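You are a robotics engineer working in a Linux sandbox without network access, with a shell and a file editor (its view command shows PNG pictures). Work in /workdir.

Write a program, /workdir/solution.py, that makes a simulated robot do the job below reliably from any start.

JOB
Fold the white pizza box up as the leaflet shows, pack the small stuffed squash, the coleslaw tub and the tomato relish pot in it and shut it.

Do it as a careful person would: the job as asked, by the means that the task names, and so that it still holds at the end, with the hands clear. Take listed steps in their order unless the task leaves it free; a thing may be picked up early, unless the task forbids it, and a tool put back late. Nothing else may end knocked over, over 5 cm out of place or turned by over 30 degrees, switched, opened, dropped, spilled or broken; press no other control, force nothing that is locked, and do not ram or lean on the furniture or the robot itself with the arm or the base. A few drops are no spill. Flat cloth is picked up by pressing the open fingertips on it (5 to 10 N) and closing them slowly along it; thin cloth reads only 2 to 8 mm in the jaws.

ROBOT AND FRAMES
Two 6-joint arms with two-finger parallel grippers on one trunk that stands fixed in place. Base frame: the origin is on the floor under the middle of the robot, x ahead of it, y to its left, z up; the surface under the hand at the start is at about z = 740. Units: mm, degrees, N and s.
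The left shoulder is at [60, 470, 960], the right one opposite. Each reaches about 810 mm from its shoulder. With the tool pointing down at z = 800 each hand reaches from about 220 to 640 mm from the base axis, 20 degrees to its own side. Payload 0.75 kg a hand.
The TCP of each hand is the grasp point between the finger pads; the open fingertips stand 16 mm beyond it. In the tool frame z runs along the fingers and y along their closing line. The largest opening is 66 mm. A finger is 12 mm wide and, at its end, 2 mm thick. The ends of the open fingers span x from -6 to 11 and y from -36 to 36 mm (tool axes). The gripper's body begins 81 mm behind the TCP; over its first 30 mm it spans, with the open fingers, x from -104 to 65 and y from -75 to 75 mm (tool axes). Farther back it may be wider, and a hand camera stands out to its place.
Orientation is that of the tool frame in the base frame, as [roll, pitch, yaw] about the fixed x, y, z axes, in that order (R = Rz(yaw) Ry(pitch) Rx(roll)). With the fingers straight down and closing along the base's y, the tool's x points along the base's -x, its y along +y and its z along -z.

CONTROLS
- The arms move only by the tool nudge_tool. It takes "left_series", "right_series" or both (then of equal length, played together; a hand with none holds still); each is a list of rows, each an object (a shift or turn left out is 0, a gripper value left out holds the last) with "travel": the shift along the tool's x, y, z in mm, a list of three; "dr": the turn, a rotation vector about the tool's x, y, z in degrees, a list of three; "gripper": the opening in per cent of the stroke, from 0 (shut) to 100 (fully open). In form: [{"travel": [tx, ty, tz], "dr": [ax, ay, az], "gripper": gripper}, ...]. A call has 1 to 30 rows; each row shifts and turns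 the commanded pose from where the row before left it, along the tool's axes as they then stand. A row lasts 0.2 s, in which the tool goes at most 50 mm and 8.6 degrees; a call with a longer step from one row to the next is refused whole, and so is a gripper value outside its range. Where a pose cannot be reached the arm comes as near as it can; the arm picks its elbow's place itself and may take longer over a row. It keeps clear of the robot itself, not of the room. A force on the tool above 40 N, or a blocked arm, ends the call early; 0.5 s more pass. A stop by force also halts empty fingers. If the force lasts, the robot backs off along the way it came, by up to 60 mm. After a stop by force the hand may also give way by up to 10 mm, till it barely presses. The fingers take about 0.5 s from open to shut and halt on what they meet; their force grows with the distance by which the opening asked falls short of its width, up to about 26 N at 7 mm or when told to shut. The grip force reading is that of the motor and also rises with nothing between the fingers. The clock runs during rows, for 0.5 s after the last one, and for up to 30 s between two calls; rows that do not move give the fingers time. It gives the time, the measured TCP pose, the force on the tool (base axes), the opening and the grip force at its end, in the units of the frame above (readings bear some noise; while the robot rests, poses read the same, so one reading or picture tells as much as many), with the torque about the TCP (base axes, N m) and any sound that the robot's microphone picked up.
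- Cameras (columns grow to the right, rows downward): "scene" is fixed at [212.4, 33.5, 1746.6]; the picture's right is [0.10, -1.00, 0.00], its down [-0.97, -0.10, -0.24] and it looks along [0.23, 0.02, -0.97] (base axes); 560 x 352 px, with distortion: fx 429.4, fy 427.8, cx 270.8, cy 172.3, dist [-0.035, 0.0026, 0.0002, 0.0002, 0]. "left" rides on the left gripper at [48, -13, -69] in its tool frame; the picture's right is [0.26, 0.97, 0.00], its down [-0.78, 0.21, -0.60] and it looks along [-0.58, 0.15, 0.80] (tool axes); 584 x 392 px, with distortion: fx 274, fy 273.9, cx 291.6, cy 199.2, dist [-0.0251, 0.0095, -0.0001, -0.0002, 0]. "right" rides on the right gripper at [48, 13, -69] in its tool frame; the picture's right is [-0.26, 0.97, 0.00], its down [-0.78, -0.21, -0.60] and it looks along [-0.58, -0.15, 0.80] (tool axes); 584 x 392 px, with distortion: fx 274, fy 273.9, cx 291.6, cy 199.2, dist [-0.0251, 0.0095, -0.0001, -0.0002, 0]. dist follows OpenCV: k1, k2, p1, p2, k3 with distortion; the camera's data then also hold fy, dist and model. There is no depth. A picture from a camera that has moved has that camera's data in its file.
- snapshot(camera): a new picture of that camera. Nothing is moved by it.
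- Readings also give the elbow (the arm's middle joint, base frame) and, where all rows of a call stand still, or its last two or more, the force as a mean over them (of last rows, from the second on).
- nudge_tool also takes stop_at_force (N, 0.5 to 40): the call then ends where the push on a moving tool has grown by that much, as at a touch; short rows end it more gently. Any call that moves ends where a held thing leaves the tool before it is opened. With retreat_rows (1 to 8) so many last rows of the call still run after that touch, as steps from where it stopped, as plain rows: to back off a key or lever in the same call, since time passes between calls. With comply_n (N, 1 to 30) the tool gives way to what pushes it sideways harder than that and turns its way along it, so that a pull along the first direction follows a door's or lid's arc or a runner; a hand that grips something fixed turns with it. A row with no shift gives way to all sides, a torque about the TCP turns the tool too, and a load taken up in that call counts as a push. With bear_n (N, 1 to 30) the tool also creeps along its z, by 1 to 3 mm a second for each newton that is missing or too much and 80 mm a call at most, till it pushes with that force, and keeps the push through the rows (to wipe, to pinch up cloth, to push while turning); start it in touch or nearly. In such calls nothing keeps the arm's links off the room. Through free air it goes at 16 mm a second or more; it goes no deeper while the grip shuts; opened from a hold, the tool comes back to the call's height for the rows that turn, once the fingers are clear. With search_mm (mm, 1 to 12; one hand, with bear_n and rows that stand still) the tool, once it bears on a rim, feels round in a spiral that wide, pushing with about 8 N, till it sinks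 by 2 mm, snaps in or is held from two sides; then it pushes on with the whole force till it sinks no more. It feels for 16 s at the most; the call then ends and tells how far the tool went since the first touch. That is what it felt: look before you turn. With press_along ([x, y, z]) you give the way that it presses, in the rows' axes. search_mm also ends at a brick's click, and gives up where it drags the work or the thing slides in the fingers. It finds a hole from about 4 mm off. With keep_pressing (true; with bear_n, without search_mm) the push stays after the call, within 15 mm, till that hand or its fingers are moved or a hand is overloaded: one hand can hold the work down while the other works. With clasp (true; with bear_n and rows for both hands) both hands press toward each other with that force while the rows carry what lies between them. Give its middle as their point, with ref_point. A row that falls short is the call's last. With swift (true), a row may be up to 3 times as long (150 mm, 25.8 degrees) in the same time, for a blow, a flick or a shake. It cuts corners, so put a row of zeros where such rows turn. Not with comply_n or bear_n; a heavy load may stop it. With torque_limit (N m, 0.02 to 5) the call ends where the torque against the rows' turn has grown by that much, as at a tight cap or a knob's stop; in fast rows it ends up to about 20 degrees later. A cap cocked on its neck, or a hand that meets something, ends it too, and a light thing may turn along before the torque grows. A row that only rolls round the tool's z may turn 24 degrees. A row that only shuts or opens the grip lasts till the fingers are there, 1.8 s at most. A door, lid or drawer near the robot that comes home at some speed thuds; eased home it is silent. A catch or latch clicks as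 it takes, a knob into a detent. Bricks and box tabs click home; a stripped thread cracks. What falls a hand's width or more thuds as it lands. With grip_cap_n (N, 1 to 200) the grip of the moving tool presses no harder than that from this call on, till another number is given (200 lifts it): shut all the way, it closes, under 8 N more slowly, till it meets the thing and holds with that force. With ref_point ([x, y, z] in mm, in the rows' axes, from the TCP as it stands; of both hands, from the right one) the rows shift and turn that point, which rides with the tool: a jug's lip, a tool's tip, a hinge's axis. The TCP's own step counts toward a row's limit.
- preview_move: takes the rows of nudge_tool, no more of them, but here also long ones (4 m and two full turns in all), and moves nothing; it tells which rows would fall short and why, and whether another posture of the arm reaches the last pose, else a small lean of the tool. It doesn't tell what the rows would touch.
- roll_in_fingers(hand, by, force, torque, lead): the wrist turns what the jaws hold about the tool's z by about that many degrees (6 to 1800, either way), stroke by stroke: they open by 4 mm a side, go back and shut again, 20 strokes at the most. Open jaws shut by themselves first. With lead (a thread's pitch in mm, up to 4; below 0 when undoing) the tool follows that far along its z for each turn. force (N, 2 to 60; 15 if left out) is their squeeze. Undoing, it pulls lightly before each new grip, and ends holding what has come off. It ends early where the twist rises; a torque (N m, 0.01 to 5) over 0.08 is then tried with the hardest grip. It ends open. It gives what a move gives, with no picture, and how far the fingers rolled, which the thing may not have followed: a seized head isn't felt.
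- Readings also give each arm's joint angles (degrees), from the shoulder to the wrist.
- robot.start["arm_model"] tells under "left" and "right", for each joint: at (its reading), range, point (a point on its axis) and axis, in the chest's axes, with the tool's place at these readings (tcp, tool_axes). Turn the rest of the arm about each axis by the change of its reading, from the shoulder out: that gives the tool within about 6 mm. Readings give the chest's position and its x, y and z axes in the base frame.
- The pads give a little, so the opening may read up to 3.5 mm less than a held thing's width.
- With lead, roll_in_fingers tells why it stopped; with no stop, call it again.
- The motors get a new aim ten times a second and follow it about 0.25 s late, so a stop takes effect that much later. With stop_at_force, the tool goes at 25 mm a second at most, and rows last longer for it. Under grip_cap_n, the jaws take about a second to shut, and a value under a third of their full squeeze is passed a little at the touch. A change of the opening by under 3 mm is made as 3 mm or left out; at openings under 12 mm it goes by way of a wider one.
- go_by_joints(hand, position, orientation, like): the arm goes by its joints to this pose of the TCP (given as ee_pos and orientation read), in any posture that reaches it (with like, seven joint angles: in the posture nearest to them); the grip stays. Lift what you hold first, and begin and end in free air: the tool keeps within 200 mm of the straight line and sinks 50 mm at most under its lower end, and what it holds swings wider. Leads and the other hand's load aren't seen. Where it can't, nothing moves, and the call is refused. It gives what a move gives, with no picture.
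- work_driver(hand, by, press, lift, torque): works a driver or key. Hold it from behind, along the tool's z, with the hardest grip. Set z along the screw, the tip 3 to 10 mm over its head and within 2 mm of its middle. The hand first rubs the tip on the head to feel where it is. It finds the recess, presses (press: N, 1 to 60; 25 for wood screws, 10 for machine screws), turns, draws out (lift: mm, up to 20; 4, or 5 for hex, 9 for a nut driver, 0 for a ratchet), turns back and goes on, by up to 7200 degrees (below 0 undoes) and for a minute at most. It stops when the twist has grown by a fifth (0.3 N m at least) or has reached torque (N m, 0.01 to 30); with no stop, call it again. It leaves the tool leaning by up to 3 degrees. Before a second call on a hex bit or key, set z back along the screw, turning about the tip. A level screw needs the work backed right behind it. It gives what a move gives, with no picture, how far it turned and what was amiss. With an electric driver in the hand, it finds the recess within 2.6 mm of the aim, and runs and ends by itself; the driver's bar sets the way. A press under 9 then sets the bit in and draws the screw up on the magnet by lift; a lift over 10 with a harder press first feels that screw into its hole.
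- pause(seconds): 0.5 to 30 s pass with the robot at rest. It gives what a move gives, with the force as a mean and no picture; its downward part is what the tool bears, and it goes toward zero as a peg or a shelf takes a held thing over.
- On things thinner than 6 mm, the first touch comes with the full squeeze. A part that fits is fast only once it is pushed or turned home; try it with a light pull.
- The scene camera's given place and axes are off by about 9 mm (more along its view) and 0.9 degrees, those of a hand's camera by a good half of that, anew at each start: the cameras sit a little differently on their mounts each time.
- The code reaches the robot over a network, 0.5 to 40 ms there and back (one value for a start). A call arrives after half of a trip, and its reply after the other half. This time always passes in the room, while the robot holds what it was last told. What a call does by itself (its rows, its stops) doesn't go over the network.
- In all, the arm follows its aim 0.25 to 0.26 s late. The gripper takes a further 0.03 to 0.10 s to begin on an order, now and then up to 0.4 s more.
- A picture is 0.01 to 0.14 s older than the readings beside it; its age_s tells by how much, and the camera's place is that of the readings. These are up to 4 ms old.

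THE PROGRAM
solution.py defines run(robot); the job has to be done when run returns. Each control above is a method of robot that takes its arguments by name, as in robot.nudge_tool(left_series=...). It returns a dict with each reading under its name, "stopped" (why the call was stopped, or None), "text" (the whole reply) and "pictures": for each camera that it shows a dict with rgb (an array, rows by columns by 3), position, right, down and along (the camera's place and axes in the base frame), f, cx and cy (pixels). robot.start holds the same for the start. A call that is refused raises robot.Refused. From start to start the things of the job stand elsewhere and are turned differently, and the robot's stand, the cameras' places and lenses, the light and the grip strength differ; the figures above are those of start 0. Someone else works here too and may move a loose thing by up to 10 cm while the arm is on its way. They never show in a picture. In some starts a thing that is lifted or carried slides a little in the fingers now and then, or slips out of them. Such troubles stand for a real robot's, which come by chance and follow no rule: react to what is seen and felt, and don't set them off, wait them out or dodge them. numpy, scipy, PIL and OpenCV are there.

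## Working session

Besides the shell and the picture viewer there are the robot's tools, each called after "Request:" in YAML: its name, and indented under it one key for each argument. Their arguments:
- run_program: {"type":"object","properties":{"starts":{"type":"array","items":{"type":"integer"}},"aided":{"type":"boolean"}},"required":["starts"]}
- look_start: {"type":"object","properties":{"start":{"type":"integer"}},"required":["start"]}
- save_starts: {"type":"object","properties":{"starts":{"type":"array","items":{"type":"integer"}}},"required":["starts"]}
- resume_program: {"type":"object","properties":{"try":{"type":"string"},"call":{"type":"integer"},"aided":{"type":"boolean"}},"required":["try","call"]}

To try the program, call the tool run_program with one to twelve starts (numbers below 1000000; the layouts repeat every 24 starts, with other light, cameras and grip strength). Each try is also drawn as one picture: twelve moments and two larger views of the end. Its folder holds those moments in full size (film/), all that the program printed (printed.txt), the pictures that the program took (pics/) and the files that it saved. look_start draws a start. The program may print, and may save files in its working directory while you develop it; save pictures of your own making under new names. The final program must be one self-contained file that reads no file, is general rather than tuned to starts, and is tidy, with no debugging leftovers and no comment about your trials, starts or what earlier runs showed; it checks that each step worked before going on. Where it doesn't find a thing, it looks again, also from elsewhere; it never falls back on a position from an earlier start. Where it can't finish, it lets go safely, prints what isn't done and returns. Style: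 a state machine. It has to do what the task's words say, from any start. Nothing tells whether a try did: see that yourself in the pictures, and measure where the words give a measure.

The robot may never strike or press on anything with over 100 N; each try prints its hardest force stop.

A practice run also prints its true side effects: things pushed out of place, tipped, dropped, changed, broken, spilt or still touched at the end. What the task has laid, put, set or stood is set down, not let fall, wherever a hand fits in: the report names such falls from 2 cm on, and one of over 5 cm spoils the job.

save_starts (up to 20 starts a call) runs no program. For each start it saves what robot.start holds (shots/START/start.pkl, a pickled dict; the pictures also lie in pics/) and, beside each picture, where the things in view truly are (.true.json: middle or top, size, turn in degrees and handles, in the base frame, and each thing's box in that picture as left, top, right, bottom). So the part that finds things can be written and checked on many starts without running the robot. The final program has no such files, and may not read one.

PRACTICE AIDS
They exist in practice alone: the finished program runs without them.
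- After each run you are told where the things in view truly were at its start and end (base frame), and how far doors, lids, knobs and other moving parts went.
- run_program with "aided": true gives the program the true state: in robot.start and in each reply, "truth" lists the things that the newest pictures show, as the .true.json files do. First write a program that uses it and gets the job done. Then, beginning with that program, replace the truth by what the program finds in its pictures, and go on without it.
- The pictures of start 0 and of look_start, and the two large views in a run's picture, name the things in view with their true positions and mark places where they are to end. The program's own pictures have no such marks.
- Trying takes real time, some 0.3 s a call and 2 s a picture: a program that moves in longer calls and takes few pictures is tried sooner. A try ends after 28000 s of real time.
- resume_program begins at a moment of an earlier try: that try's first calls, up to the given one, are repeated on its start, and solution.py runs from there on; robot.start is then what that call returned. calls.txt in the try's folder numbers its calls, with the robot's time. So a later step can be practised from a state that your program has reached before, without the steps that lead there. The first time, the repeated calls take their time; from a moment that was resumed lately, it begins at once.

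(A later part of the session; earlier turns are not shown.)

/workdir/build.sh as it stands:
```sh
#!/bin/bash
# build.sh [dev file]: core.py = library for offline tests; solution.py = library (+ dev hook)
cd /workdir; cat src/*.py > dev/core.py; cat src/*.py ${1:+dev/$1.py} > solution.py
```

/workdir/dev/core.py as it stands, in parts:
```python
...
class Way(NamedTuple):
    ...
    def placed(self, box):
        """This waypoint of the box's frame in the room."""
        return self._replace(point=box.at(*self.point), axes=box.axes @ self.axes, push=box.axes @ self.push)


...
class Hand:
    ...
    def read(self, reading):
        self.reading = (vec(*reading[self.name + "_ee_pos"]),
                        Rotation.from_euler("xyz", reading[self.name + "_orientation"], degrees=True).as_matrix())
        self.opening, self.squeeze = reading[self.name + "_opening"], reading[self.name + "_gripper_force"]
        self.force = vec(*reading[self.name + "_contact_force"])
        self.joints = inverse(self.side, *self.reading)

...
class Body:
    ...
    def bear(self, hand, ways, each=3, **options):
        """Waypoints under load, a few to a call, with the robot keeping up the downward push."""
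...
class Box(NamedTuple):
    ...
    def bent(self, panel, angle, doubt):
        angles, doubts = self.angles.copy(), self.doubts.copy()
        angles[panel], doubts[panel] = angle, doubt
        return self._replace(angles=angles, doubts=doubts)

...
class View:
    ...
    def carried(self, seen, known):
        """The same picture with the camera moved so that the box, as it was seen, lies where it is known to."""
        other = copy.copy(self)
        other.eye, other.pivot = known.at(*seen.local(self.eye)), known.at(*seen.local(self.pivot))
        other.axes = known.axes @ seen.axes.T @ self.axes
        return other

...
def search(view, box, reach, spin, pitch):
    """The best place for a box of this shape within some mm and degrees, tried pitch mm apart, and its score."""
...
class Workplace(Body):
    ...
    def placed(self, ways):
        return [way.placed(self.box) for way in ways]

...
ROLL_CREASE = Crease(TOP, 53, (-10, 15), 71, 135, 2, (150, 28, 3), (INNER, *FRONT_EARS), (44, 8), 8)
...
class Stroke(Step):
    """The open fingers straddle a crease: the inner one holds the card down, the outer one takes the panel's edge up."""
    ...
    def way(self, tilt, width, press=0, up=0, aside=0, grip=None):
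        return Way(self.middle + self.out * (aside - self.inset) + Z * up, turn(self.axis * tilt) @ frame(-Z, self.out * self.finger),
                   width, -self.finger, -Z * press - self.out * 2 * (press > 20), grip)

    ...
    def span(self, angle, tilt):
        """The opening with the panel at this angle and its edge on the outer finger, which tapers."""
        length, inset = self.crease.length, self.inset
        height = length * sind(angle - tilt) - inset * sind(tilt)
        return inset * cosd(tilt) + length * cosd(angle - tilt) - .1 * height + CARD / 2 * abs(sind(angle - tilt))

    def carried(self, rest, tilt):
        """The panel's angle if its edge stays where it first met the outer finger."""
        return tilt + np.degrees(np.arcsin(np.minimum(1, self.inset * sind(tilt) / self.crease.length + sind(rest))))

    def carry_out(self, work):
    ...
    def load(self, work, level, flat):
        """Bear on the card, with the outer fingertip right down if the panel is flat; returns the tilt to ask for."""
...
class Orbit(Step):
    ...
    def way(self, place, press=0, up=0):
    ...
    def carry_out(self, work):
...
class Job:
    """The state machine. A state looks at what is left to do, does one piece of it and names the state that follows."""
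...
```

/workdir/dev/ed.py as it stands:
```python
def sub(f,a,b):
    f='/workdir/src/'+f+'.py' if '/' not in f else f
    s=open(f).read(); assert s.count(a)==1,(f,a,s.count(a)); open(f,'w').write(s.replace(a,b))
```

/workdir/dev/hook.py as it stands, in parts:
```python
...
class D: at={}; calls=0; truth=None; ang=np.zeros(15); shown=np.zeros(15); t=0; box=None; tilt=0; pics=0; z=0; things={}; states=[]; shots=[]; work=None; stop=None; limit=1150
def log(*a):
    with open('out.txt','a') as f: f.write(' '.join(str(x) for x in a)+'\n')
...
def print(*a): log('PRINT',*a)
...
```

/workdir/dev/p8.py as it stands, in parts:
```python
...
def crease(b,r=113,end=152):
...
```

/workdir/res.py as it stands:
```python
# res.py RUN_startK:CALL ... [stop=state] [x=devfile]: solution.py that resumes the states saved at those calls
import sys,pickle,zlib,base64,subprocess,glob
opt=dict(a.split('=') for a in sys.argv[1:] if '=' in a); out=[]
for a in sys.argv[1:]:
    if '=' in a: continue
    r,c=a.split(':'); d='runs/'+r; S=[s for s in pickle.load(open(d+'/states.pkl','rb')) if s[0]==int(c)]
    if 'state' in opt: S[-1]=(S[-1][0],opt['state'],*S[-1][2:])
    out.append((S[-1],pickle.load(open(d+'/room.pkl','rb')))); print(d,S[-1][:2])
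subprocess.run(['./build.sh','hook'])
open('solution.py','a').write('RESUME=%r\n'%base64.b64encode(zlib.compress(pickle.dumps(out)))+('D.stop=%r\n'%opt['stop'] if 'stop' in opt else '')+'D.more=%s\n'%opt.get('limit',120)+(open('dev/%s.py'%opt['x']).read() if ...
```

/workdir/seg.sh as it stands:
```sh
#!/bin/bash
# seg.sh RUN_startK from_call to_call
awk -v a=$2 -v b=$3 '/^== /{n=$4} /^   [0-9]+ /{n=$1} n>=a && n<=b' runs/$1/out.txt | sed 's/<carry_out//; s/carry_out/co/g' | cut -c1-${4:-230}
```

```bash
cd /workdir; ./seg.sh 108_start97 195 265 175 | grep -v "travel\|let_go"; echo; ./seg.sh 108_start99 196 226 175 | grep -v "travel\|let_go"
```

```text
== turn_ears call 195 t 312 cpu 17 angles ns=81 fs=81 nfe=72 ffe=68 nbe=69 fbe=68
== crease_roll call 195 t 312 cpu 17 angles ns=81 fs=81 nfe=72 ffe=68 nbe=69 fbe=68
 STEP Stroke {'crease': 'wt', 'finger': 1, 'middle': array([15.0, 135.6, 2.8])} margin 52 at [441.3 -248.5] 36 cpu 0.0
  LOOK 48 right 55 0.88 blur 0.9 moved [-2.8 0.9] -0.1 err [-3.5 -0.5] -0.3 rise -0.4 [-0.1 0.3] 0.1s
   198 home_in:416<land r e [-0.0 0.2 3.5] tip [11.9 126.3 17.1] F [-4.7 -1.6 0.2] op 65.9/0 box 441,-247 36
   199 home_in:420<land r e [-0.1 -1.7 0.4] tip [11.9 124.3 14.4] F [-4.0 -1.6 0.3] op 65.9/0 box 441,-247 36
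   200 home_in:420<land r e [0.8 -0.6 -0.9] tip [13.0 125.4 13.0] F [-4.9 -1.7 0.8] op 65.9/0 box 441,-247 36
   201 rock:1562<land r e [0.8 -0.2 -1.0] tip [12.8 126.1 6.7] F [6.3 1.5 21.0] op 65.5/0 box 441,-247 36
   202 rock:1564<land r e [-1.7 -0.6 -1.5] tip [11.2 125.4 1.6] F [6.8 2.0 12.1] op 65.7/0 box 441,-247 36
  LOOK 49 right 30 0.83 blur 0.7 moved [-1.1 -0.3] -0.2 err [-4.6 -0.8] -0.5 rise -0.2 [-0.1 0.3] 0.0s
   204 load:1576<land r e [-1.2 -0.7 -0.3] tip [11.6 125.7 2.4] F [1.6 1.8 25.0] op 65.6/0 box 441,-248 36
   205 bend:1594 r e [-1.4 1.4 -0.3] tip [11.4 125.0 2.4] F [4.3 3.8 26.5] op 64.8/7 box 440,-247 36
   206 bend:1595 r e [-1.0 -2.0 -0.8] tip [11.5 125.1 2.8] F [1.5 1.9 25.8] op 54.9/0 box 440,-247 36
   207 straighten:1626 r e [-0.5 -0.0 -0.2] tip [12.1 125.7 2.5] F [-6.0 -2.1 25.6] op 66.0/0 box 440,-248 36
   208 withdraw:1354 r e [0.5 -0.3 -7.4] tip [9.1 120.7 80.4] F [3.1 0.4 -2.0] op 66.0/0 box 443,-245 36
  LOOK 50 right 75 0.91 blur 0.9 moved [4.3 1.3] -0.1 err [-3.1 -0.0] -0.6 rise -0.8 [0.0 -0.1] nfe 73(71)~0.7 ffe 68(68)~0.4 wt -1(1)~3.0 iw 1(0)~3.3 0.4s
PRINT crease roll: the card did not come up
== crease_roll call 210 t 328 cpu 18 angles ns=82 fs=83 nfe=73 ffe=68 nbe=69 fbe=68
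 STEP Stroke {'crease': 'wt', 'finger': 1, 'middle': array([-10.0, 135.6, 2.8])} margin 32 at [440.5 -246.8] 35 cpu 0.0
  LOOK 51 right 81 0.90 blur 0.8 moved [0.8 -0.0] -0.0 err [-2.3 -0.1] -0.6 rise 0.5 [0.0 0.3] iw 1(0)~2.4 0.1s
   213 home_in:416<land r e [-0.8 -0.0 -1.0] tip [-11.8 126.6 12.8] F [-4.1 -1.3 0.9] op 66.0/0 box 443,-245 36
   214 rock:1562<land r e [0.8 -0.1 -0.2] tip [-10.2 126.8 7.5] F [4.8 0.4 22.5] op 65.5/0 box 443,-245 36
   215 rock:1564<land r e [-1.9 -0.7 -0.9] tip [-12.1 125.8 2.3] F [5.4 2.3 11.7] op 65.8/0 box 443,-245 36
  LOOK 52 right 39 0.80 blur 0.4 moved [0.7 -0.7] -0.1 err [-1.6 -0.7] -0.7 rise -0.2 [-0.1 -0.3] 0.0s
   217 load:1576<land r e [-2.4 -0.3 0.1] tip [-11.8 125.7 2.8] F [-1.2 2.1 26.9] op 65.6/0 box 443,-245 36
   218 bend:1594 r e [-2.7 2.1 0.0] tip [-12.0 125.4 2.9] F [3.5 3.3 25.5] op 64.3/6 box 442,-244 36
   219 bend:1595 r e [-2.2 -1.8 -1.0] tip [-11.8 125.2 2.7] F [-1.1 1.6 27.5] op 54.3/0 box 442,-244 36
   220 straighten:1626 r e [-1.6 0.6 -0.2] tip [-11.3 125.9 2.6] F [-7.1 -0.6 26.4] op 65.8/0 box 442,-245 36
   221 withdraw:1354 r e [-0.1 0.3 -7.4] tip [-17.2 120.3 80.5] F [0.8 0.1 -2.9] op 65.8/0 box 446,-241 35
  LOOK 53 right 90 0.91 blur 0.8 moved [3.7 2.2] -0.6 err [-2.6 -0.1] -0.3 rise -0.6 [0.2 0.3] nfe 72(71)~0.7 ffe 68(68)~0.4 wt -3(1)~2.9 iw 3(0)~3.2 0.4s
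PRINT crease roll: the card did not come up
== crease_roll call 223 t 342 cpu 19 angles ns=81 fs=84 nfe=72 ffe=68 nbe=69 fbe=68 iw=3
 STEP Stroke {'crease': 'wt', 'finger': 1, 'middle': array([15.0, 135.6, 2.8])} margin 58 at [443.9 -242.6] 35 cpu 0.0
  LOOK 54 right 65 0.87 blur 0.9 moved [0.2 -0.3] 0.1 err [-2.4 -0.5] -0.2 rise 0.1 [-0.1 0.3] wt -3(1)~2.1 iw 3(0)~2.4 0.1s
   226 home_in:416<land r e [-0.3 0.5 0.2] tip [12.6 126.7 13.8] F [-3.9 -1.3 1.0] op 65.8/0 box 446,-241 35
   227 rock:1562<land r e [0.5 -0.3 -0.4] tip [13.4 126.0 7.3] F [7.2 1.2 23.5] op 65.5/0 box 446,-241 35
   228 rock:1564<land r e [-1.9 -0.9 -1.1] tip [11.7 125.1 2.2] F [8.4 2.2 12.5] op 65.6/0 box 446,-241 35
  LOOK 55 right 34 0.88 blur 0.7 moved [-1.7 -0.4] -0.3 err [-4.1 -0.8] -0.5 rise -0.2 [-0.2 0.3] wt -3(1)~1.6 0.0s
   230 load:1576<land r e [-1.7 -1.0 -0.4] tip [12.5 125.3 2.4] F [0.0 1.8 25.6] op 65.8/0 box 445,-243 35
   231 bend:1594 r e [-2.1 0.9 -0.6] tip [11.9 124.7 2.2] F [4.9 4.5 26.9] op 64.8/6 box 444,-242 35
   232 bend:1595 r e [-2.5 -2.7 -1.2] tip [12.0 124.6 2.6] F [0.1 1.7 23.9] op 54.8/0 box 444,-242 35
   233 straighten:1626 r e [-1.6 -0.5 -0.6] tip [12.6 125.2 2.2] F [-7.1 -0.6 25.0] op 66.0/0 box 444,-243 35
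   234 withdraw:1354 r e [-0.3 -1.9 -7.5] tip [10.0 119.0 80.4] F [1.4 0.5 -2.7] op 66.0/0 box 447,-240 35
  LOOK 56 right 78 0.92 blur 0.9 moved [3.3 1.2] -0.3 err [-2.2 0.1] -0.7 rise -0.6 [0.1 -0.1] nfe 73(71)~0.6 ffe 68(68)~0.4 wt -4(1)~2.9 iw 5(0)~3.2 0.5s
PRINT crease roll: the card did not come up
== crease_roll call 236 t 356 cpu 19 angles ns=81 fs=84 nfe=73 ffe=68 nbe=69 fbe=68 iw=5
 STEP Stroke {'crease': 'wt', 'finger': 1, 'middle': array([-10.0, 135.6, 2.8])} margin 40 at [445.2 -241.1] 34 cpu 0.0
  LOOK 57 right 79 0.83 blur 0.7 moved [0.9 -0.4] 0.0 err [-1.3 -0.3] -0.7 rise 0.5 [0.0 0.3] wt -4(1)~2.1 iw 5(0)~2.3 0.1s
   239 home_in:416<land r e [-0.6 1.8 1.2] tip [-10.1 128.2 14.9] F [-4.1 -1.2 0.6] op 66.0/0 box 447,-240 35
   240 home_in:420<land r e [0.9 -1.9 -0.5] tip [-8.9 124.5 13.4] F [-4.1 -2.4 0.4] op 66.0/0 box 447,-240 35
   241 home_in:420<land r e [-0.1 0.9 -1.3] tip [-9.8 127.3 12.4] F [5.4 1.9 -0.7] op 66.0/0 box 447,-240 35
   242 rock:1562<land r e [-1.5 0.5 -0.2] tip [-11.2 127.2 7.4] F [3.4 -0.1 23.8] op 65.5/0 box 447,-240 35
   243 rock:1564<land r e [-3.2 -0.2 -0.9] tip [-12.2 126.1 2.3] F [6.2 2.2 11.2] op 65.8/0 box 447,-240 35
  LOOK 58 right 42 0.83 blur 0.4 moved [0.7 -0.7] -0.1 err [-0.6 -1.1] -0.8 rise -0.2 [-0.1 -0.3] wt -4(1)~1.5 iw 5(0)~1.6 0.1s
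   245 load:1576<land r e [-4.3 -0.1 -0.1] tip [-12.3 126.2 2.6] F [-0.8 2.8 25.9] op 65.5/0 box 447,-240 35
   246 bend:1594 r e [-4.4 2.0 -0.2] tip [-13.1 126.0 2.7] F [1.3 3.9 22.8] op 64.3/6 box 447,-239 35
   247 bend:1595 r e [-3.2 -2.7 -1.1] tip [-12.5 126.0 2.8] F [0.8 0.6 25.3] op 52.2/0 box 447,-239 35
   248 straighten:1626 r e [-2.9 -0.1 -0.1] tip [-12.2 126.1 2.6] F [-6.4 -1.3 25.3] op 66.0/0 box 447,-240 35
   249 withdraw:1354 r e [-1.7 0.8 -8.2] tip [-16.9 121.9 79.4] F [0.1 0.0 -2.9] op 66.0/0 box 450,-237 34
  LOOK 59 right 92 0.90 blur 0.7 moved [3.5 1.6] -0.3 err [-1.3 -0.3] -0.1 rise -0.5 [0.1 0.2] nfe 72(71)~0.7 ffe 68(68)~0.4 wt -5(1)~2.9 iw 6(0)~3.2 0.5s
PRINT crease roll: the card did not come up
== crease_roll call 251 t 372 cpu 20 angles ns=81 fs=84 nfe=72 ffe=68 nbe=69 fbe=68 iw=6
 STEP Stroke {'crease': 'wt', 'finger': 1, 'middle': array([15.0, 135.6, 2.8])} margin 65 at [449.1 -238.0] 34 cpu 0.0
  LOOK 60 right 60 0.80 blur 0.8 moved [0.0 -0.2] 0.0 err [-1.3 -0.5] -0.1 rise 0.1 [-0.1 0.3] wt -6(1)~2.1 iw 6(0)~2.3 0.1s
   254 home_in:416<land r e [-0.5 0.7 0.4] tip [13.5 126.8 14.0] F [-4.4 -2.2 1.2] op 66.0/0 box 450,-237 34
   255 rock:1562<land r e [-0.1 0.1 -0.4] tip [13.7 126.5 7.2] F [5.5 1.0 22.9] op 65.6/0 box 450,-237 34
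   256 rock:1564<land r e [-2.3 -0.4 -1.0] tip [12.1 125.6 2.1] F [5.7 2.3 13.2] op 65.8/0 box 450,-237 34
  LOOK 61 right 33 0.86 blur 0.8 moved [-1.3 -0.3] -0.2 err [-2.6 -0.8] -0.2 rise -0.2 [-0.3 0.2] wt -5(1)~1.5 iw 6(0)~1.6 0.0s
   258 load:1576<land r e [-1.9 -0.6 -0.2] tip [11.7 125.2 2.5] F [1.9 2.5 23.8] op 65.5/0 box 450,-237 34
   259 bend:1594 r e [-2.5 1.9 -0.3] tip [11.7 125.2 2.5] F [4.5 5.7 27.1] op 63.2/7 box 448,-236 34
   260 bend:1595 r e [-2.4 1.7 -0.1] tip [11.8 125.1 2.9] F [3.4 3.1 23.8] op 60.6/7 wt=10 iw=10 box 448,-236 34
   261 bend:1598 r e [-2.1 1.0 0.4] tip [12.0 124.9 3.3] F [-0.6 2.3 27.8] op 58.9/10 wt=24 iw=15 box 448,-236 34
   262 bend:1598 r e [-1.6 0.2 0.7] tip [12.4 124.4 4.0] F [-1.4 2.5 24.2] op 56.6/6 wt=42 box 448,-236 34
   263 straighten:1626 r e [-3.1 1.2 -0.1] tip [14.1 125.0 2.7] F [-3.3 -0.3 19.7] op 65.9/0 wt=15 iw=-1 box 447,-237 35
   264 withdraw:1354 r e [-1.3 -0.5 -3.4] tip [10.9 120.2 84.5] F [0.0 0.0 -2.1] op 66.0/0 box 450,-236 34
  LOOK 62 right 73 0.92 blur 0.9 moved [0.7 1.2] -0.2 err [-2.4 -0.4] -0.4 rise -0.1 [0.2 -0.0] nfe 72(71)~0.7 ffe 68(68)~0.4 wt 8(15)~4.0 iw 5(-1)~4.3 0.5s
== crease_roll call 265 t 388 cpu 21 angles ns=81 fs=83 nfe=72 ffe=68 nbe=69 fbe=68 wt=8 iw=5
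 STEP Stroke {'crease': 'wt', 'finger': 1, 'middle': array([15.0, 135.6, 2.8])} margin 66 at [448.3 -237.7] 34 cpu 0.0

  LOOK 46 right 72 0.89 blur 0.9 moved [-0.6 0.7] -0.8 err [2.2 0.3] 0.8 rise 0.3 [0.0 -0.1] 0.1s
   198 home_in:416<land r e [1.7 -0.8 1.5] tip [-7.8 126.0 15.1] F [-3.9 -1.4 1.5] op 66.0/0 box 454,-210 38
   199 home_in:420<land r e [-0.4 -1.8 -1.2] tip [-9.9 124.9 12.6] F [1.3 -0.3 1.1] op 66.0/0 box 454,-210 38
   200 home_in:420<land r e [0.2 1.1 0.2] tip [-9.2 127.9 14.0] F [-3.5 -2.0 2.0] op 66.0/0 box 454,-210 38
   201 rock:1562<land r e [-0.9 1.0 0.4] tip [-10.4 128.0 8.1] F [5.5 -0.0 23.7] op 65.5/0 box 454,-210 38
   202 rock:1564<land r e [-4.0 0.1 -0.5] tip [-12.8 126.6 2.9] F [6.9 3.0 11.2] op 66.0/0 box 454,-210 38
  LOOK 47 right 35 0.79 blur 0.4 moved [-0.3 0.1] 0.0 err [1.9 0.4] 0.8 rise -0.1 [-0.2 -0.0] 0.1s
   204 load:1576<land r e [-3.3 -0.0 -0.2] tip [-12.5 126.7 2.6] F [-0.7 0.8 25.7] op 65.5/0 box 454,-210 38
   205 bend:1594 r e [-3.5 2.2 -0.3] tip [-12.7 126.1 2.6] F [4.1 3.8 24.0] op 64.6/6 box 453,-209 38
   206 bend:1595 r e [-3.2 -1.6 -0.9] tip [-12.6 125.8 2.9] F [1.4 1.7 23.9] op 54.7/0 box 453,-209 38
   207 straighten:1626 r e [-2.1 0.5 -0.2] tip [-11.7 126.5 2.5] F [-4.2 -0.9 24.9] op 66.0/1 box 453,-210 38
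   208 withdraw:1354 r e [-1.4 0.9 -6.5] tip [-14.7 122.3 81.3] F [1.0 -0.0 -2.5] op 66.0/0 box 456,-207 38
  LOOK 48 right 81 0.91 blur 0.8 moved [2.4 1.0] -0.5 err [0.8 0.3] 0.3 rise 0.1 [0.1 0.2] nfe 73(71)~0.7 ffe 69(69)~0.4 wt -1(1)~2.9 iw 2(0)~3.2 0.4s
PRINT crease roll: the card did not come up
== crease_roll call 210 t 316 cpu 20 angles ns=89 fs=84 nfe=73 ffe=69 nbe=67 fbe=67
 STEP Stroke {'crease': 'wt', 'finger': 1, 'middle': array([15.0, 135.6, 2.8])} margin 85 at [456.5 -206.2] 38 cpu 0.0
  LOOK 49 right 57 0.89 blur 0.9 moved [-0.1 0.1] 0.0 err [0.8 0.4] 0.4 rise -0.3 [-0.2 0.2] iw 2(0)~2.3 0.1s
   213 home_in:416<land r e [0.5 1.4 -0.3] tip [15.6 128.5 13.4] F [-4.6 -1.8 1.1] op 66.0/0 box 456,-207 38
   214 rock:1562<land r e [-0.1 0.5 -0.2] tip [14.8 127.9 7.4] F [4.9 0.6 23.6] op 65.5/0 box 456,-207 38
   215 rock:1564<land r e [-3.1 -0.4 -1.2] tip [12.6 126.6 2.1] F [7.3 2.1 11.9] op 65.8/0 box 456,-207 38
  LOOK 50 right 23 0.74 blur 0.7 moved [0.6 0.8] -0.3 err [1.3 1.3] 0.0 rise 0.1 [-0.1 -0.1] 0.0s
   217 load:1576<land r e [-4.1 -0.0 -0.0] tip [12.9 126.7 2.8] F [-4.1 1.7 27.0] op 65.5/0 box 456,-207 38
   218 bend:1594 r e [-4.2 1.5 -0.1] tip [12.9 125.9 2.8] F [1.4 4.6 22.0] op 64.9/7 box 455,-206 38
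   219 bend:1595 r e [-4.3 0.8 -0.2] tip [12.8 125.5 2.9] F [0.9 2.2 23.0] op 61.4/6 wt=10 iw=9 box 455,-206 38
   220 bend:1598 r e [-4.0 -0.2 0.0] tip [12.9 124.9 3.1] F [0.6 0.7 29.0] op 59.6/8 wt=24 iw=15 box 455,-206 38
   221 bend:1598 r e [-4.0 0.5 -0.2] tip [12.6 126.6 3.5] F [-3.4 3.1 23.6] op 55.9/5 wt=41 box 455,-206 38
   222 straighten:1626 r e [-3.3 2.5 0.1] tip [12.8 127.9 2.8] F [-1.4 1.0 17.1] op 65.5/0 wt=16 iw=-1 box 455,-206 38
   223 withdraw:1354 r e [-0.5 -2.8 1.8] tip [14.2 119.6 89.7] F [-0.3 -0.7 -2.2] op 65.8/0 box 457,-206 38
  LOOK 51 right 68 0.89 blur 0.9 moved [1.5 -1.3] 0.0 err [1.4 -0.2] 0.1 rise -0.4 [-0.1 0.0] nfe 71(71)~0.7 ffe 69(69)~0.4 wt 12(16)~4.0 iw 1(-1)~4.3 0.7s
  LOOK 52 right 173 0.84 blur 0.8 moved [-1.2 0.3] -0.1 err [0.2 0.0] -0.0 rise 0.7 [0.1 0.2] wt 13(16)~3.3 iw 2(-1)~3.6 0.2s
== crease_roll call 226 t 335 cpu 21 angles ns=88 fs=82 nfe=71 ffe=69 nbe=67 fbe=67 wt=13
 STEP Stroke {'crease': 'wt', 'finger': 1, 'middle': array([-10.0, 135.6, 2.8])} margin 90 at [457.2 -205.8] 38 cpu 0.0
```

```bash
cd /workdir; cat > dev/fs1.py <<'E'
# first strokes: success against posture
import glob,re,sys,numpy as np
rows=[]
for f in sorted(glob.glob('../runs/09[239]_*/out.txt')+glob.glob('../runs/10[158]_*/out.txt')):
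    L=open(f).read().split('\n== '); seen=set()
    for blk in L:
        m=re.search(r"STEP \w*Stroke \{'crease': '(\w+)', 'finger': (-?1), 'middle': array\(\[(\S+), (\S+),.*margin (\S+) at \[(\S+) (\S+)\] (\S+)",blk)
        if not m or m[1] in seen: continue
        ok='did not come up' not in blk
        if 'PRINT' in blk and ok: continue
        if ok: seen.add(m[1])
        b=re.findall(r"bend:\d+ r e \[(\S+) (\S+) (\S+)\] tip \[(\S+) (\S+) (\S+)\] F \[(\S+) (\S+) (\S+)\] op (\S+)/(\d+)",blk)
        rows.append((m[1],ok,f.split('/')[2],int(m[2]),float(m[3]),float(m[4]),float(m[6]),float(m[7]),float(m[8]),b[0] if b else None, blk.count(' load:')))
import collections
c=collections.Counter((r[0],r[1]) for r in rows); print(sorted(c.items()))
for r in sorted((r for r in rows if r[0]=='wt'),key=lambda r:r[8]):
    x,y=r[6]-60-135*np.sin(np.radians(r[8])),r[7]+470+135*np.cos(np.radians(r[8]))
    if r[8]>20 or not r[1]: print('OK ' if r[1] else 'BAD',r[2],r[3],r[4],'yaw',r[8],'dist %.0f bear %.0f'%(np.hypot(x,y),np.degrees(np.arctan2(y,x))),' '.join(r[9] or ()),r[10])
for r in rows:
    if r[0]!='wt' and not r[1]: print(r)
E
cd dev; python3 fs1.py
```

```text
[(('fl', False), 4), (('fl', True), 66), (('fs', True), 72), (('fw', False), 1), (('fw', True), 71), (('fwg', False), 2), (('fwg', True), 66), (('ns', False), 1), (('ns', True), 72), (('nw', True), 66), (('wt', False), 8), (('wt', True), 71)]
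BAD 101_start8 1 -10.0 yaw 11.0 dist 505 bear 54  1
BAD 101_start50 1 -10.0 yaw 26.0 dist 529 bear 59  1
OK  101_start50 1 15.0 yaw 27.0 dist 532 bear 60  1
OK  093_start37 1 -10.0 yaw 31.0 dist 520 bear 59  0
OK  101_start13 1 -10.0 yaw 31.0 dist 519 bear 56  1
OK  099_start20 1 15.0 yaw 33.0 dist 525 bear 53  0
BAD 108_start97 1 -10.0 yaw 34.0 dist 461 bear 48  1
OK  108_start97 1 15.0 yaw 34.0 dist 465 bear 48  1
OK  108_start116 1 -10.0 yaw 35.0 dist 530 bear 50  1
BAD 108_start97 1 -10.0 yaw 35.0 dist 451 bear 48  1
BAD 108_start97 1 15.0 yaw 35.0 dist 456 bear 48  1
OK  108_start113 1 -10.0 yaw 36.0 dist 452 bear 56  1
BAD 108_start97 1 15.0 yaw 36.0 dist 448 bear 48  1
OK  093_start27 1 -10.0 yaw 38.0 dist 488 bear 51  0
OK  099_start37 1 15.0 yaw 38.0 dist 453 bear 57  0
OK  101_start27 1 -10.0 yaw 38.0 dist 471 bear 52  1
OK  108_start99 1 15.0 yaw 38.0 dist 485 bear 50  1
OK  099_start27 1 -10.0 yaw 39.0 dist 483 bear 50  0
OK  105_start75 1 -10.0 yaw 40.0 dist 473 bear 51  1
BAD 108_start99 1 -10.0 yaw 40.0 dist 479 bear 50  1
OK  108_start109 1 15.0 yaw 42.0 dist 443 bear 56  1
OK  105_start89 1 15.0 yaw 43.0 dist 440 bear 56  1
BAD 108_start111 1 15.0 yaw 43.0 dist 446 bear 58  1
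OK  108_start111 1 15.0 yaw 43.0 dist 450 bear 58  1
('fl', False, '099_start20', -1, 0.0, -298.7, 460.1, -73.2, 3.0, None, 0)
('fl', False, '099_start20', -1, 45.0, -298.7, 463.5, -76.5, 3.0, None, 0)
('fl', False, '099_start20', -1, -45.0, -298.7, 466.0, -77.1, 3.0, None, 0)
('fw', False, '101_start20', 1, 15.0, 86.6, 399.8, -269.6, -4.0, None, 2)
('fl', False, '101_start22', -1, 0.0, -298.7, 377.7, -315.1, -5.0, None, 1)
('fwg', False, '101_start27', -1, 97.3, -207.0, 451.7, -74.6, -3.0, None, 2)
('ns', False, '105_start80', 1, -101.5, -45.0, 364.9, -169.5, 29.0, None, 1)
('fwg', False, '105_start92', -1, 97.3, -207.0, 439.8, -50.4, -22.0, None, 1)
```

```bash
cd /workdir/dev; sed -i 's/bend:\\d+ r e/bend:\\d+\\S* r e/' fs1.py; cat >> fs1.py <<'E'
print()
EDGE={'wt':(1,188.6),'ns':(0,150.1),'fs':(0,150.1),'fl':(1,339.2),'nw':(0,137.5),'fwg':(0,137.5),'fw':(1,137.6)}
for k,(ax,e) in EDGE.items():
    for ok in (True,False):
        g=sorted(round(float(r[9][9])-(e-abs(float(r[9][3+ax]))),1) for r in rows if r[0]==k and r[1]==ok and r[9])
        if g: print(k,ok,g if len(g)<12 else np.percentile(g,[0,10,25,50,75,90,100]).round(1))
E
python3 fs1.py | tail -14
```

```text
('fwg', False, '105_start92', -1, 97.3, -207.0, 439.8, -50.4, -22.0, ('0.4', '-1.5', '-0.2', '76.0', '-201.9', '2.7', '5.7', '2.2', '29.2', '63.1', '10'), 1)

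wt True [-4.6 -2.4  0.1  2.2  3.7  5.5  8.6]
wt False [0.9, 1.1, 1.2, 1.7, 2.1, 3.6, 5.8, 8.2]
ns True [-5.2 -3.1 -1.3 -0.3  1.   2.2  4.3]
ns False [0.9]
fs True [-2.1 -1.3 -0.   0.6  1.6  2.2  5.1]
fl True [-8.  -4.2 -2.8 -1.4  0.8  2.4  5.7]
fl False [-5.2, -4.0, -3.9, -3.5]
nw True [-7.3 -4.3 -2.3 -0.   1.6  3.4  5.7]
fwg True [-5.  -2.3 -1.3  0.6  2.7  4.1  6.6]
fwg False [1.6, 3.6]
fw True [-6.3 -3.5 -1.7  0.   2.   4.5  6.8]
fw False [16.6]
```

```bash
cd /workdir; cat > dev/x1.py <<'E'

def _bend(self, work, rest, level):
    hand, goal = work.right, self.crease.goal
    steepest, squeeze = self.crease.first
    tilts, slack = np.arange(10, steepest + 1), np.clip(self.inset, 6, 11)
    top = tilts[min(np.searchsorted(self.carried(0, tilts), goal), len(tilts) - 1)]
    rest=0; ways = []
    for tilt in np.linspace(level, top, 10):
        angle = min(goal, self.carried(rest, tilt), tilt + max(45, rest + (goal - top - rest) * tilt / top))
        width = self.span(angle, tilt)
        ways.append(self.way(tilt, width - 2 * bool(ways), self.PRESS, grip=max(width - slack, self.span(goal, tilt) - 3)))
    work.bear(hand, work.placed(ways[:1] * 3), grip_cap_n=squeeze); op0=hand.opening
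    if D.mode==1: work.bear(hand, work.placed([self.way(level + more, ways[0].width, self.PRESS, grip=ways[0].grip) for more in np.arange(1,7)/2]), each=6)
    if D.mode==2: work.bear(hand, work.placed([self.way(level + more, ways[0].width-2, self.PRESS, grip=ways[0].grip) for more in np.arange(1,7)/2]), each=6)
    op1=hand.opening
    work.bear(hand, work.placed(ways[1:4]))
    log('TRIAL mode',D.mode,'along %.0f'%self.middle[0],'inset %.1f level %.1f op %.1f %.1f %.1f'%(self.inset,level,op0,op1,hand.opening),'OK' if hand.squeeze>=2 else 'SLIP','wt %.0f'%D.ang[8])
    return 0
Stroke.bend=_bend
def _roll(job):
    w=job.work
    for k in range(18):
        D.mode=k%3; st=Stroke(ROLL_CREASE,(15,-10)[k%2],1)
        w.box=w.box.bent(TOP,0,1).bent(INNER,0,1)
        try: st.carry_out(w)
        except Setback as e: pass
    return 'done'
Job.crease_roll=_roll
E
python3 res.py 108_start97:195 x=x1 state=crease_roll limit=600
```

```text
runs/108_start97 (195, 'crease_roll')
```

Request:
resume_program:
  try: "runs/108_start97"
  call: 195
  aided: true

```text
start 97: the program ran to its end; ended at 554 s after 240 calls; force stops 0; side effects: none; picture: runs/109_start97/film.png
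truly, at the start (base frame, mm): white pizza box middle [479.0, -153.0, 741.0], turned -169.0 degrees; small stuffed squash middle [706.0, 208.0, 768.0], turned -76.0 degrees; white pizza box inside top [480.0, -154.0, 743.0], turned -169.0 degrees; coleslaw tub middle [590.0, 180.0, 769.0], turned -76.0 degrees; tomato relish pot middle [515.0, 162.0, 765.0], turned -76.0 degrees; white pizza box right front ear middle [334.0, -67.0, 741.0], turned to -0.0 degrees (shut 90.0, open 0.0); white pizza box right side middle [356.0, -177.0, 741.0], turned to 0.0 degrees (shut 90.0, open 0.0); white pizza box front wall middle [458.0, -44.0, 741.0], turned to -0.0 degrees (shut 90.0, open 0.0); white pizza box wall top middle [452.0, -16.0, 741.0], turned to -0.0 degrees (shut 90.0, open 0.0); white pizza box inner wall middle [447.0, 11.0, 741.0], turned to -0.0 degrees (shut 90.0, open 0.0); white pizza box right back ear middle [378.0, -286.0, 741.0], turned to 0.0 degrees (shut 90.0, open 0.0); white pizza box back wall middle [501.0, -262.0, 741.0], turned to -0.0 degrees (shut 90.0, open 0.0); white pizza box left front ear middle [581.0, -18.0, 741.0], turned to -0.0 degrees (shut 90.0, open 0.0); white pizza box left side middle [603.0, -128.0, 741.0], turned to 0.0 degrees (shut 90.0, open 0.0); white pizza box right lid wing middle [409.0, -392.0, 741.0], turned to 0.0 degrees (shut 90.0, open 0.0); white pizza box left back ear middle [625.0, -237.0, 741.0], turned to 0.0 degrees (shut 90.0, open 0.0)
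truly, at the end (base frame, mm): white pizza box middle [482.0, -201.0, 742.0], turned -150.0 degrees; small stuffed squash middle [706.0, 208.0, 768.0], turned -76.0 degrees; white pizza box inside top [482.0, -202.0, 743.0], turned -150.0 degrees; coleslaw tub middle [590.0, 180.0, 769.0], turned -76.0 degrees; tomato relish pot middle [515.0, 162.0, 765.0], turned -76.0 degrees; white pizza box inner wall middle [398.0, -57.0, 742.0], turned to -0.3 degrees (shut 90.0, open 0.0); white pizza box wall top middle [412.0, -80.0, 742.0], turned to 0.8 degrees (shut 90.0, open 0.0); white pizza box front wall middle [426.0, -104.0, 742.0], turned to -0.0 degrees (shut 90.0, open 0.0); white pizza box right front ear middle [367.0, -160.0, 770.0], turned to 70.7 degrees (shut 90.0, open 0.0); white pizza box left front ear middle [502.0, -80.0, 770.0], turned to 67.3 degrees (shut 90.0, open 0.0); white pizza box right side middle [390.0, -254.0, 766.0], turned to 80.6 degrees (shut 90.0, open 0.0); white pizza box left side middle [573.0, -148.0, 766.0], turned to 81.5 degrees (shut 90.0, open 0.0); white pizza box right back ear middle [459.0, -321.0, 770.0], turned to 69.2 degrees (shut 90.0, open 0.0); white pizza box left back ear middle [598.0, -241.0, 769.0], turned to 67.9 degrees (shut 90.0, open 0.0); white pizza box back wall middle [538.0, -297.0, 741.0], turned to 0.0 degrees (shut 90.0, open 0.0); cherry cheese board middle [633.0, 191.0, 745.0], turned -76.0 degrees
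truly, parts that move: white pizza box right front ear turns from 90 (shut) to 0 (open) degrees: -0 at the start, -22.1 to 126.1 on the way, 70.7 at the end; white pizza box right side turns from 90 (shut) to 0 (open) degrees: 0 at the start, 0 to 145.8 on the way, 80.6 at the end; white pizza box front wall turns from 90 (shut) to 0 (open) degrees: -0 at the start, -0.2 to 0.7 on the way, -0 at the end; white pizza box wall top turns from 90 (shut) to 0 (open) degrees: -0 at the start, -0.1 to 10.1 on the way, 0.8 at the end; white pizza box inner wall turns from 90 (shut) to 0 (open) degrees: -0 at the start, -0.4 to 9.4 on the way, -0.3 at the end; white pizza box right back ear turns from 90 (shut) to 0 (open) degrees: 0 at the start, -22.4 to 123.4 on the way, 69.2 at the end; white pizza box back wall turns from 90 (shut) to 0 (open) degrees: -0 at the start, -0 to 0.2 on the way, 0 at the end; white pizza box left front ear turns from 90 (shut) to 0 (open) degrees: -0 at the start, -27.8 to 119.9 on the way, 67.3 at the end
```

```bash
cd /workdir; grep -h "TRIAL\|Trace\|Error" runs/109_*/out.txt | sort -k3,3 -s
```

```text
TRIAL mode 0 along 15 inset 9.9 level -2.3 op 64.3 64.3 61.5 OK wt 10
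TRIAL mode 0 along -10 inset 9.8 level -2.7 op 64.8 64.8 61.3 OK wt 10
TRIAL mode 0 along 15 inset 9.5 level -2.6 op 62.8 62.8 60.9 OK wt 10
TRIAL mode 0 along -10 inset 10.0 level -3.5 op 59.3 59.3 53.0 SLIP wt 1
TRIAL mode 0 along 15 inset 7.8 level -2.3 op 64.2 64.2 54.9 SLIP wt 1
TRIAL mode 0 along -10 inset 9.5 level -2.6 op 62.1 62.1 60.8 OK wt 10
TRIAL mode 1 along -10 inset 8.8 level -2.7 op 64.2 61.0 60.3 OK wt 10
TRIAL mode 1 along 15 inset 9.7 level -2.1 op 64.3 61.8 61.0 OK wt 10
TRIAL mode 1 along -10 inset 9.6 level -2.7 op 64.5 61.9 61.0 OK wt 10
TRIAL mode 1 along 15 inset 9.7 level -2.2 op 64.5 62.0 61.3 OK wt 10
TRIAL mode 1 along -10 inset 9.8 level -2.6 op 64.5 62.0 61.3 OK wt 10
TRIAL mode 1 along 15 inset 8.8 level -2.6 op 63.9 61.0 60.3 OK wt 10
TRIAL mode 2 along 15 inset 9.4 level -2.4 op 64.9 61.6 60.9 OK wt 10
TRIAL mode 2 along -10 inset 10.2 level -2.6 op 63.6 62.3 61.6 OK wt 10
TRIAL mode 2 along 15 inset 10.4 level -2.5 op 65.0 62.8 62.0 OK wt 10
TRIAL mode 2 along -10 inset 10.3 level -2.7 op 63.0 61.9 61.2 OK wt 10
TRIAL mode 2 along 15 inset 9.4 level -2.1 op 64.3 61.6 60.8 OK wt 10
TRIAL mode 2 along -10 inset 9.4 level -2.6 op 63.5 61.5 60.8 OK wt 10
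```

```bash
cd /workdir/dev; cat > _f.py <<'E'
from ed import sub
sub('g_fold','''        went_on = work.bear(hand, work.placed(ways[1:4]))
''','''        if rest < 7:  # the outer finger only gets to the edge while its tip comes off the table
            work.bear(hand, work.placed([self.way(level + more, ways[0].width - 2, self.PRESS, grip=ways[0].grip)
                                         for more in np.linspace(.5, 3, 6)]), each=6)
        went_on = work.bear(hand, work.placed(ways[1:4]))
''')
E
python3 _f.py; cd ..; ./build.sh; cd dev; python3 - <<'E'
import pickle
S=pickle.load(open('../runs/108_start99/spots.pkl','rb'))
print([(s['n'],s['cam']) for s in S if s['food']=='squash'])
print(S[-1]['truth'])
E
sed -n '/^class View/,/^class Edges/p' ../src/d_see.py; ls | tr '\n' ' '
```

```text
[(111, 'scene'), (118, 'left'), (119, 'scene'), (120, 'left'), (121, 'scene'), (122, 'left'), (123, 'scene'), (124, 'left'), (125, 'left'), (126, 'left'), (127, 'left'), (128, 'right'), (129, 'right'), (130, 'scene'), (131, 'left'), (132, 'scene'), (133, 'left'), (134, 'scene'), (135, 'left'), (136, 'left'), (137, 'left'), (138, 'left'), (139, 'right'), (140, 'right'), (141, 'scene'), (142, 'left'), (143, 'scene'), (144, 'left'), (145, 'scene'), (146, 'left'), (147, 'left'), (148, 'left'), (149, 'left'), (150, 'right'), (151, 'right'), (152, 'scene'), (153, 'left')]
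[{'name': 'small stuffed squash', 'centre': [537.0, 260.0, 773.0], 'size': [56.0, 125.0, 37.0], 'yaw': -103.0, 'tilt': 63, 'foot_top_z': [736.0, 811.0]}]
class View:
    """A picture freed of distortion, with its camera's place in the room."""

    DIRECTIONS = 16

    def __init__(self, picture, eye, axes, pivot):
        self.eye, self.axes, self.pivot = eye, axes, pivot
        self.focal, self.middle = vec(picture["f"], picture["fy"]), vec(picture["cx"], picture["cy"])
        lens = np.array([[picture["f"], 0, picture["cx"]], [0, picture["fy"], picture["cy"]], [0, 0, 1]])
        self.rgb = cv2.undistort(np.asarray(picture["rgb"], np.uint8), lens, vec(*picture["dist"]))
        self.size = vec(*self.rgb.shape[1::-1])
        smooth = cv2.GaussianBlur(self.rgb.astype("f4"), (0, 0), .8)
        self.colour = smooth * (200 / np.percentile(smooth.reshape(-1, 3)[::7], 97, axis=0)).astype("f4")
        red, green, blue = cv2.split(self.colour)
        self.green = (green - red) / (green + red + 20) / .08
        shade = -np.log(blue + 15) / .3
        self.channels = shade, self.green, np.maximum(self.green, -.3) + .6 * shade
        self.dark = np.maximum(red, green) < 66
        self.covered = cv2.morphologyEx(self.dark.astype("f4"), cv2.MORPH_OPEN, np.ones((8, 8), "u1"))
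        self.hidden = cv2.dilate(self.covered, np.ones((9, 9), "u1"))
        for mask in (self.covered, self.hidden):
            mask[:3] = mask[-3:] = mask[:, :3] = mask[:, -3:] = 1
        self._votes = {}

    def pixels(self, points):
        seen = (points - self.eye) @ self.axes
        return seen[..., :2] / np.maximum(seen[..., 2:], 1) * self.focal + self.middle

    def rays(self, pixels):
        flat = (pixels - self.middle) / self.focal
        return unit(np.concatenate([flat, np.ones_like(flat[..., :1])], -1)) @ self.axes.T

    def on_level(self, pixels, height):
        rays = self.rays(pixels)
        return self.eye + rays * (height - self.eye[2]) / np.minimum(rays[..., 2:], -1e-3)

    def nudged(self, rise, tilt):
        """The same picture with the camera raised, and tilted about its pivot."""
        other, spin = copy.copy(self), turn([*tilt, 0])
        other.pivot = self.pivot + rise * Z
        other.eye, other.axes = other.pivot + spin @ (self.eye - self.pivot), spin @ self.axes
        return other

    def carried(self, seen, known):
        """The same picture with the camera moved so that the box, as it was seen, lies where it is known to."""
        other = copy.copy(self)
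        other.eye, other.pivot = known.at(*seen.local(self.eye)), known.at(*seen.local(self.pivot))
        other.axes = known.axes @ seen.axes.T @ self.axes
        return other

    @staticmethod
    def sample(image, pixels):
        parts = np.array_split(pixels.astype("f4").reshape(1, -1, 2), pixels.size // 60000 + 1, axis=1)
        values = [cv2.remap(image, part, None, cv2.INTER_LINEAR, borderMode=cv2.BORDER_REPLICATE) for part in parts if part.size]
        return np.hstack(values or [[]]).reshape(pixels.shape[:-1])

    def votes(self, slack):
        """Half-size maps of how well an edge of each kind and direction, or a face, fits within some pixels."""
        if slack not in self._votes:
            disc = cv2.getStructuringElement(cv2.MORPH_ELLIPSE, (slack | 1, slack | 1))
            clear, maps = 1 - self.hidden[::2, ::2], []
            for channel in self.channels:
                dx, dy = (cv2.Sobel(cv2.pyrDown(channel), cv2.CV_32F, *d, scale=.25) for d in ((1, 0), (0, 1)))
                for angle in np.arange(self.DIRECTIONS) * 360 / self.DIRECTIONS:
                    c, s = float(cosd(angle)), float(sind(angle))
                    step = np.clip(2.2 * (c * dx + s * dy - 1.4 * np.abs(c * dy - s * dx)) - .2, 0, 1) * clear
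                    maps.append((cv2.blur(cv2.dilate(step, disc), (3, 3)) - .35) * clear)
            maps.append(-cv2.erode((self.green[::2, ::2] > .6) * clear, disc))
            self._votes[slack] = np.array(maps, "f4")
        return self._votes[slack]


class Edges:
_a.py _a.txt _b.txt _f.py _g.py _h.py _i.py _k.py _k2.py _t.py all.sh cal.pkl cb.py cl.py cl2.py core.py cr.py dry.py e1.py e10.py e11.py e12.py e13.py e14.py e15.py e16.py e17.py e18.py e19.py e2.py e20.py e21.py e22.py e23.py e24.py e25.py e26.py e27.py e28.py e29.py e3.py e30.py e31.py e32.py e33.py e34.py e35.py e36.py e37.py e38.py e39.py e4.py e40.py e41.py e42.py e43.py e44.py e45.py e46.py e47.py e5.py e6.py e7.py e8.py e9.py ed.py fa.py fake.py fing.py fing2.py flat.py flatfit.pkl fr.py fs.py fs1.py g1.py g2.py g3.py hook.py ik.py jl.py kfit.py kfit2.py kfit3.py kin.py lag.py ld.py lib0.py lib1.py lib2.py lib4.py lib5.py lk.py p3.py p4.py p5.py p6.py p7.py p8.py p9.py q2.py rect.py refine.py rm.py sh.py sp.py sp2.py sq.py sq2.py stiff.py t1.py t2.py t3.py t4.py t5.py t6.py tab.py tf.py tf2.py x1.py x_seat.py 
```

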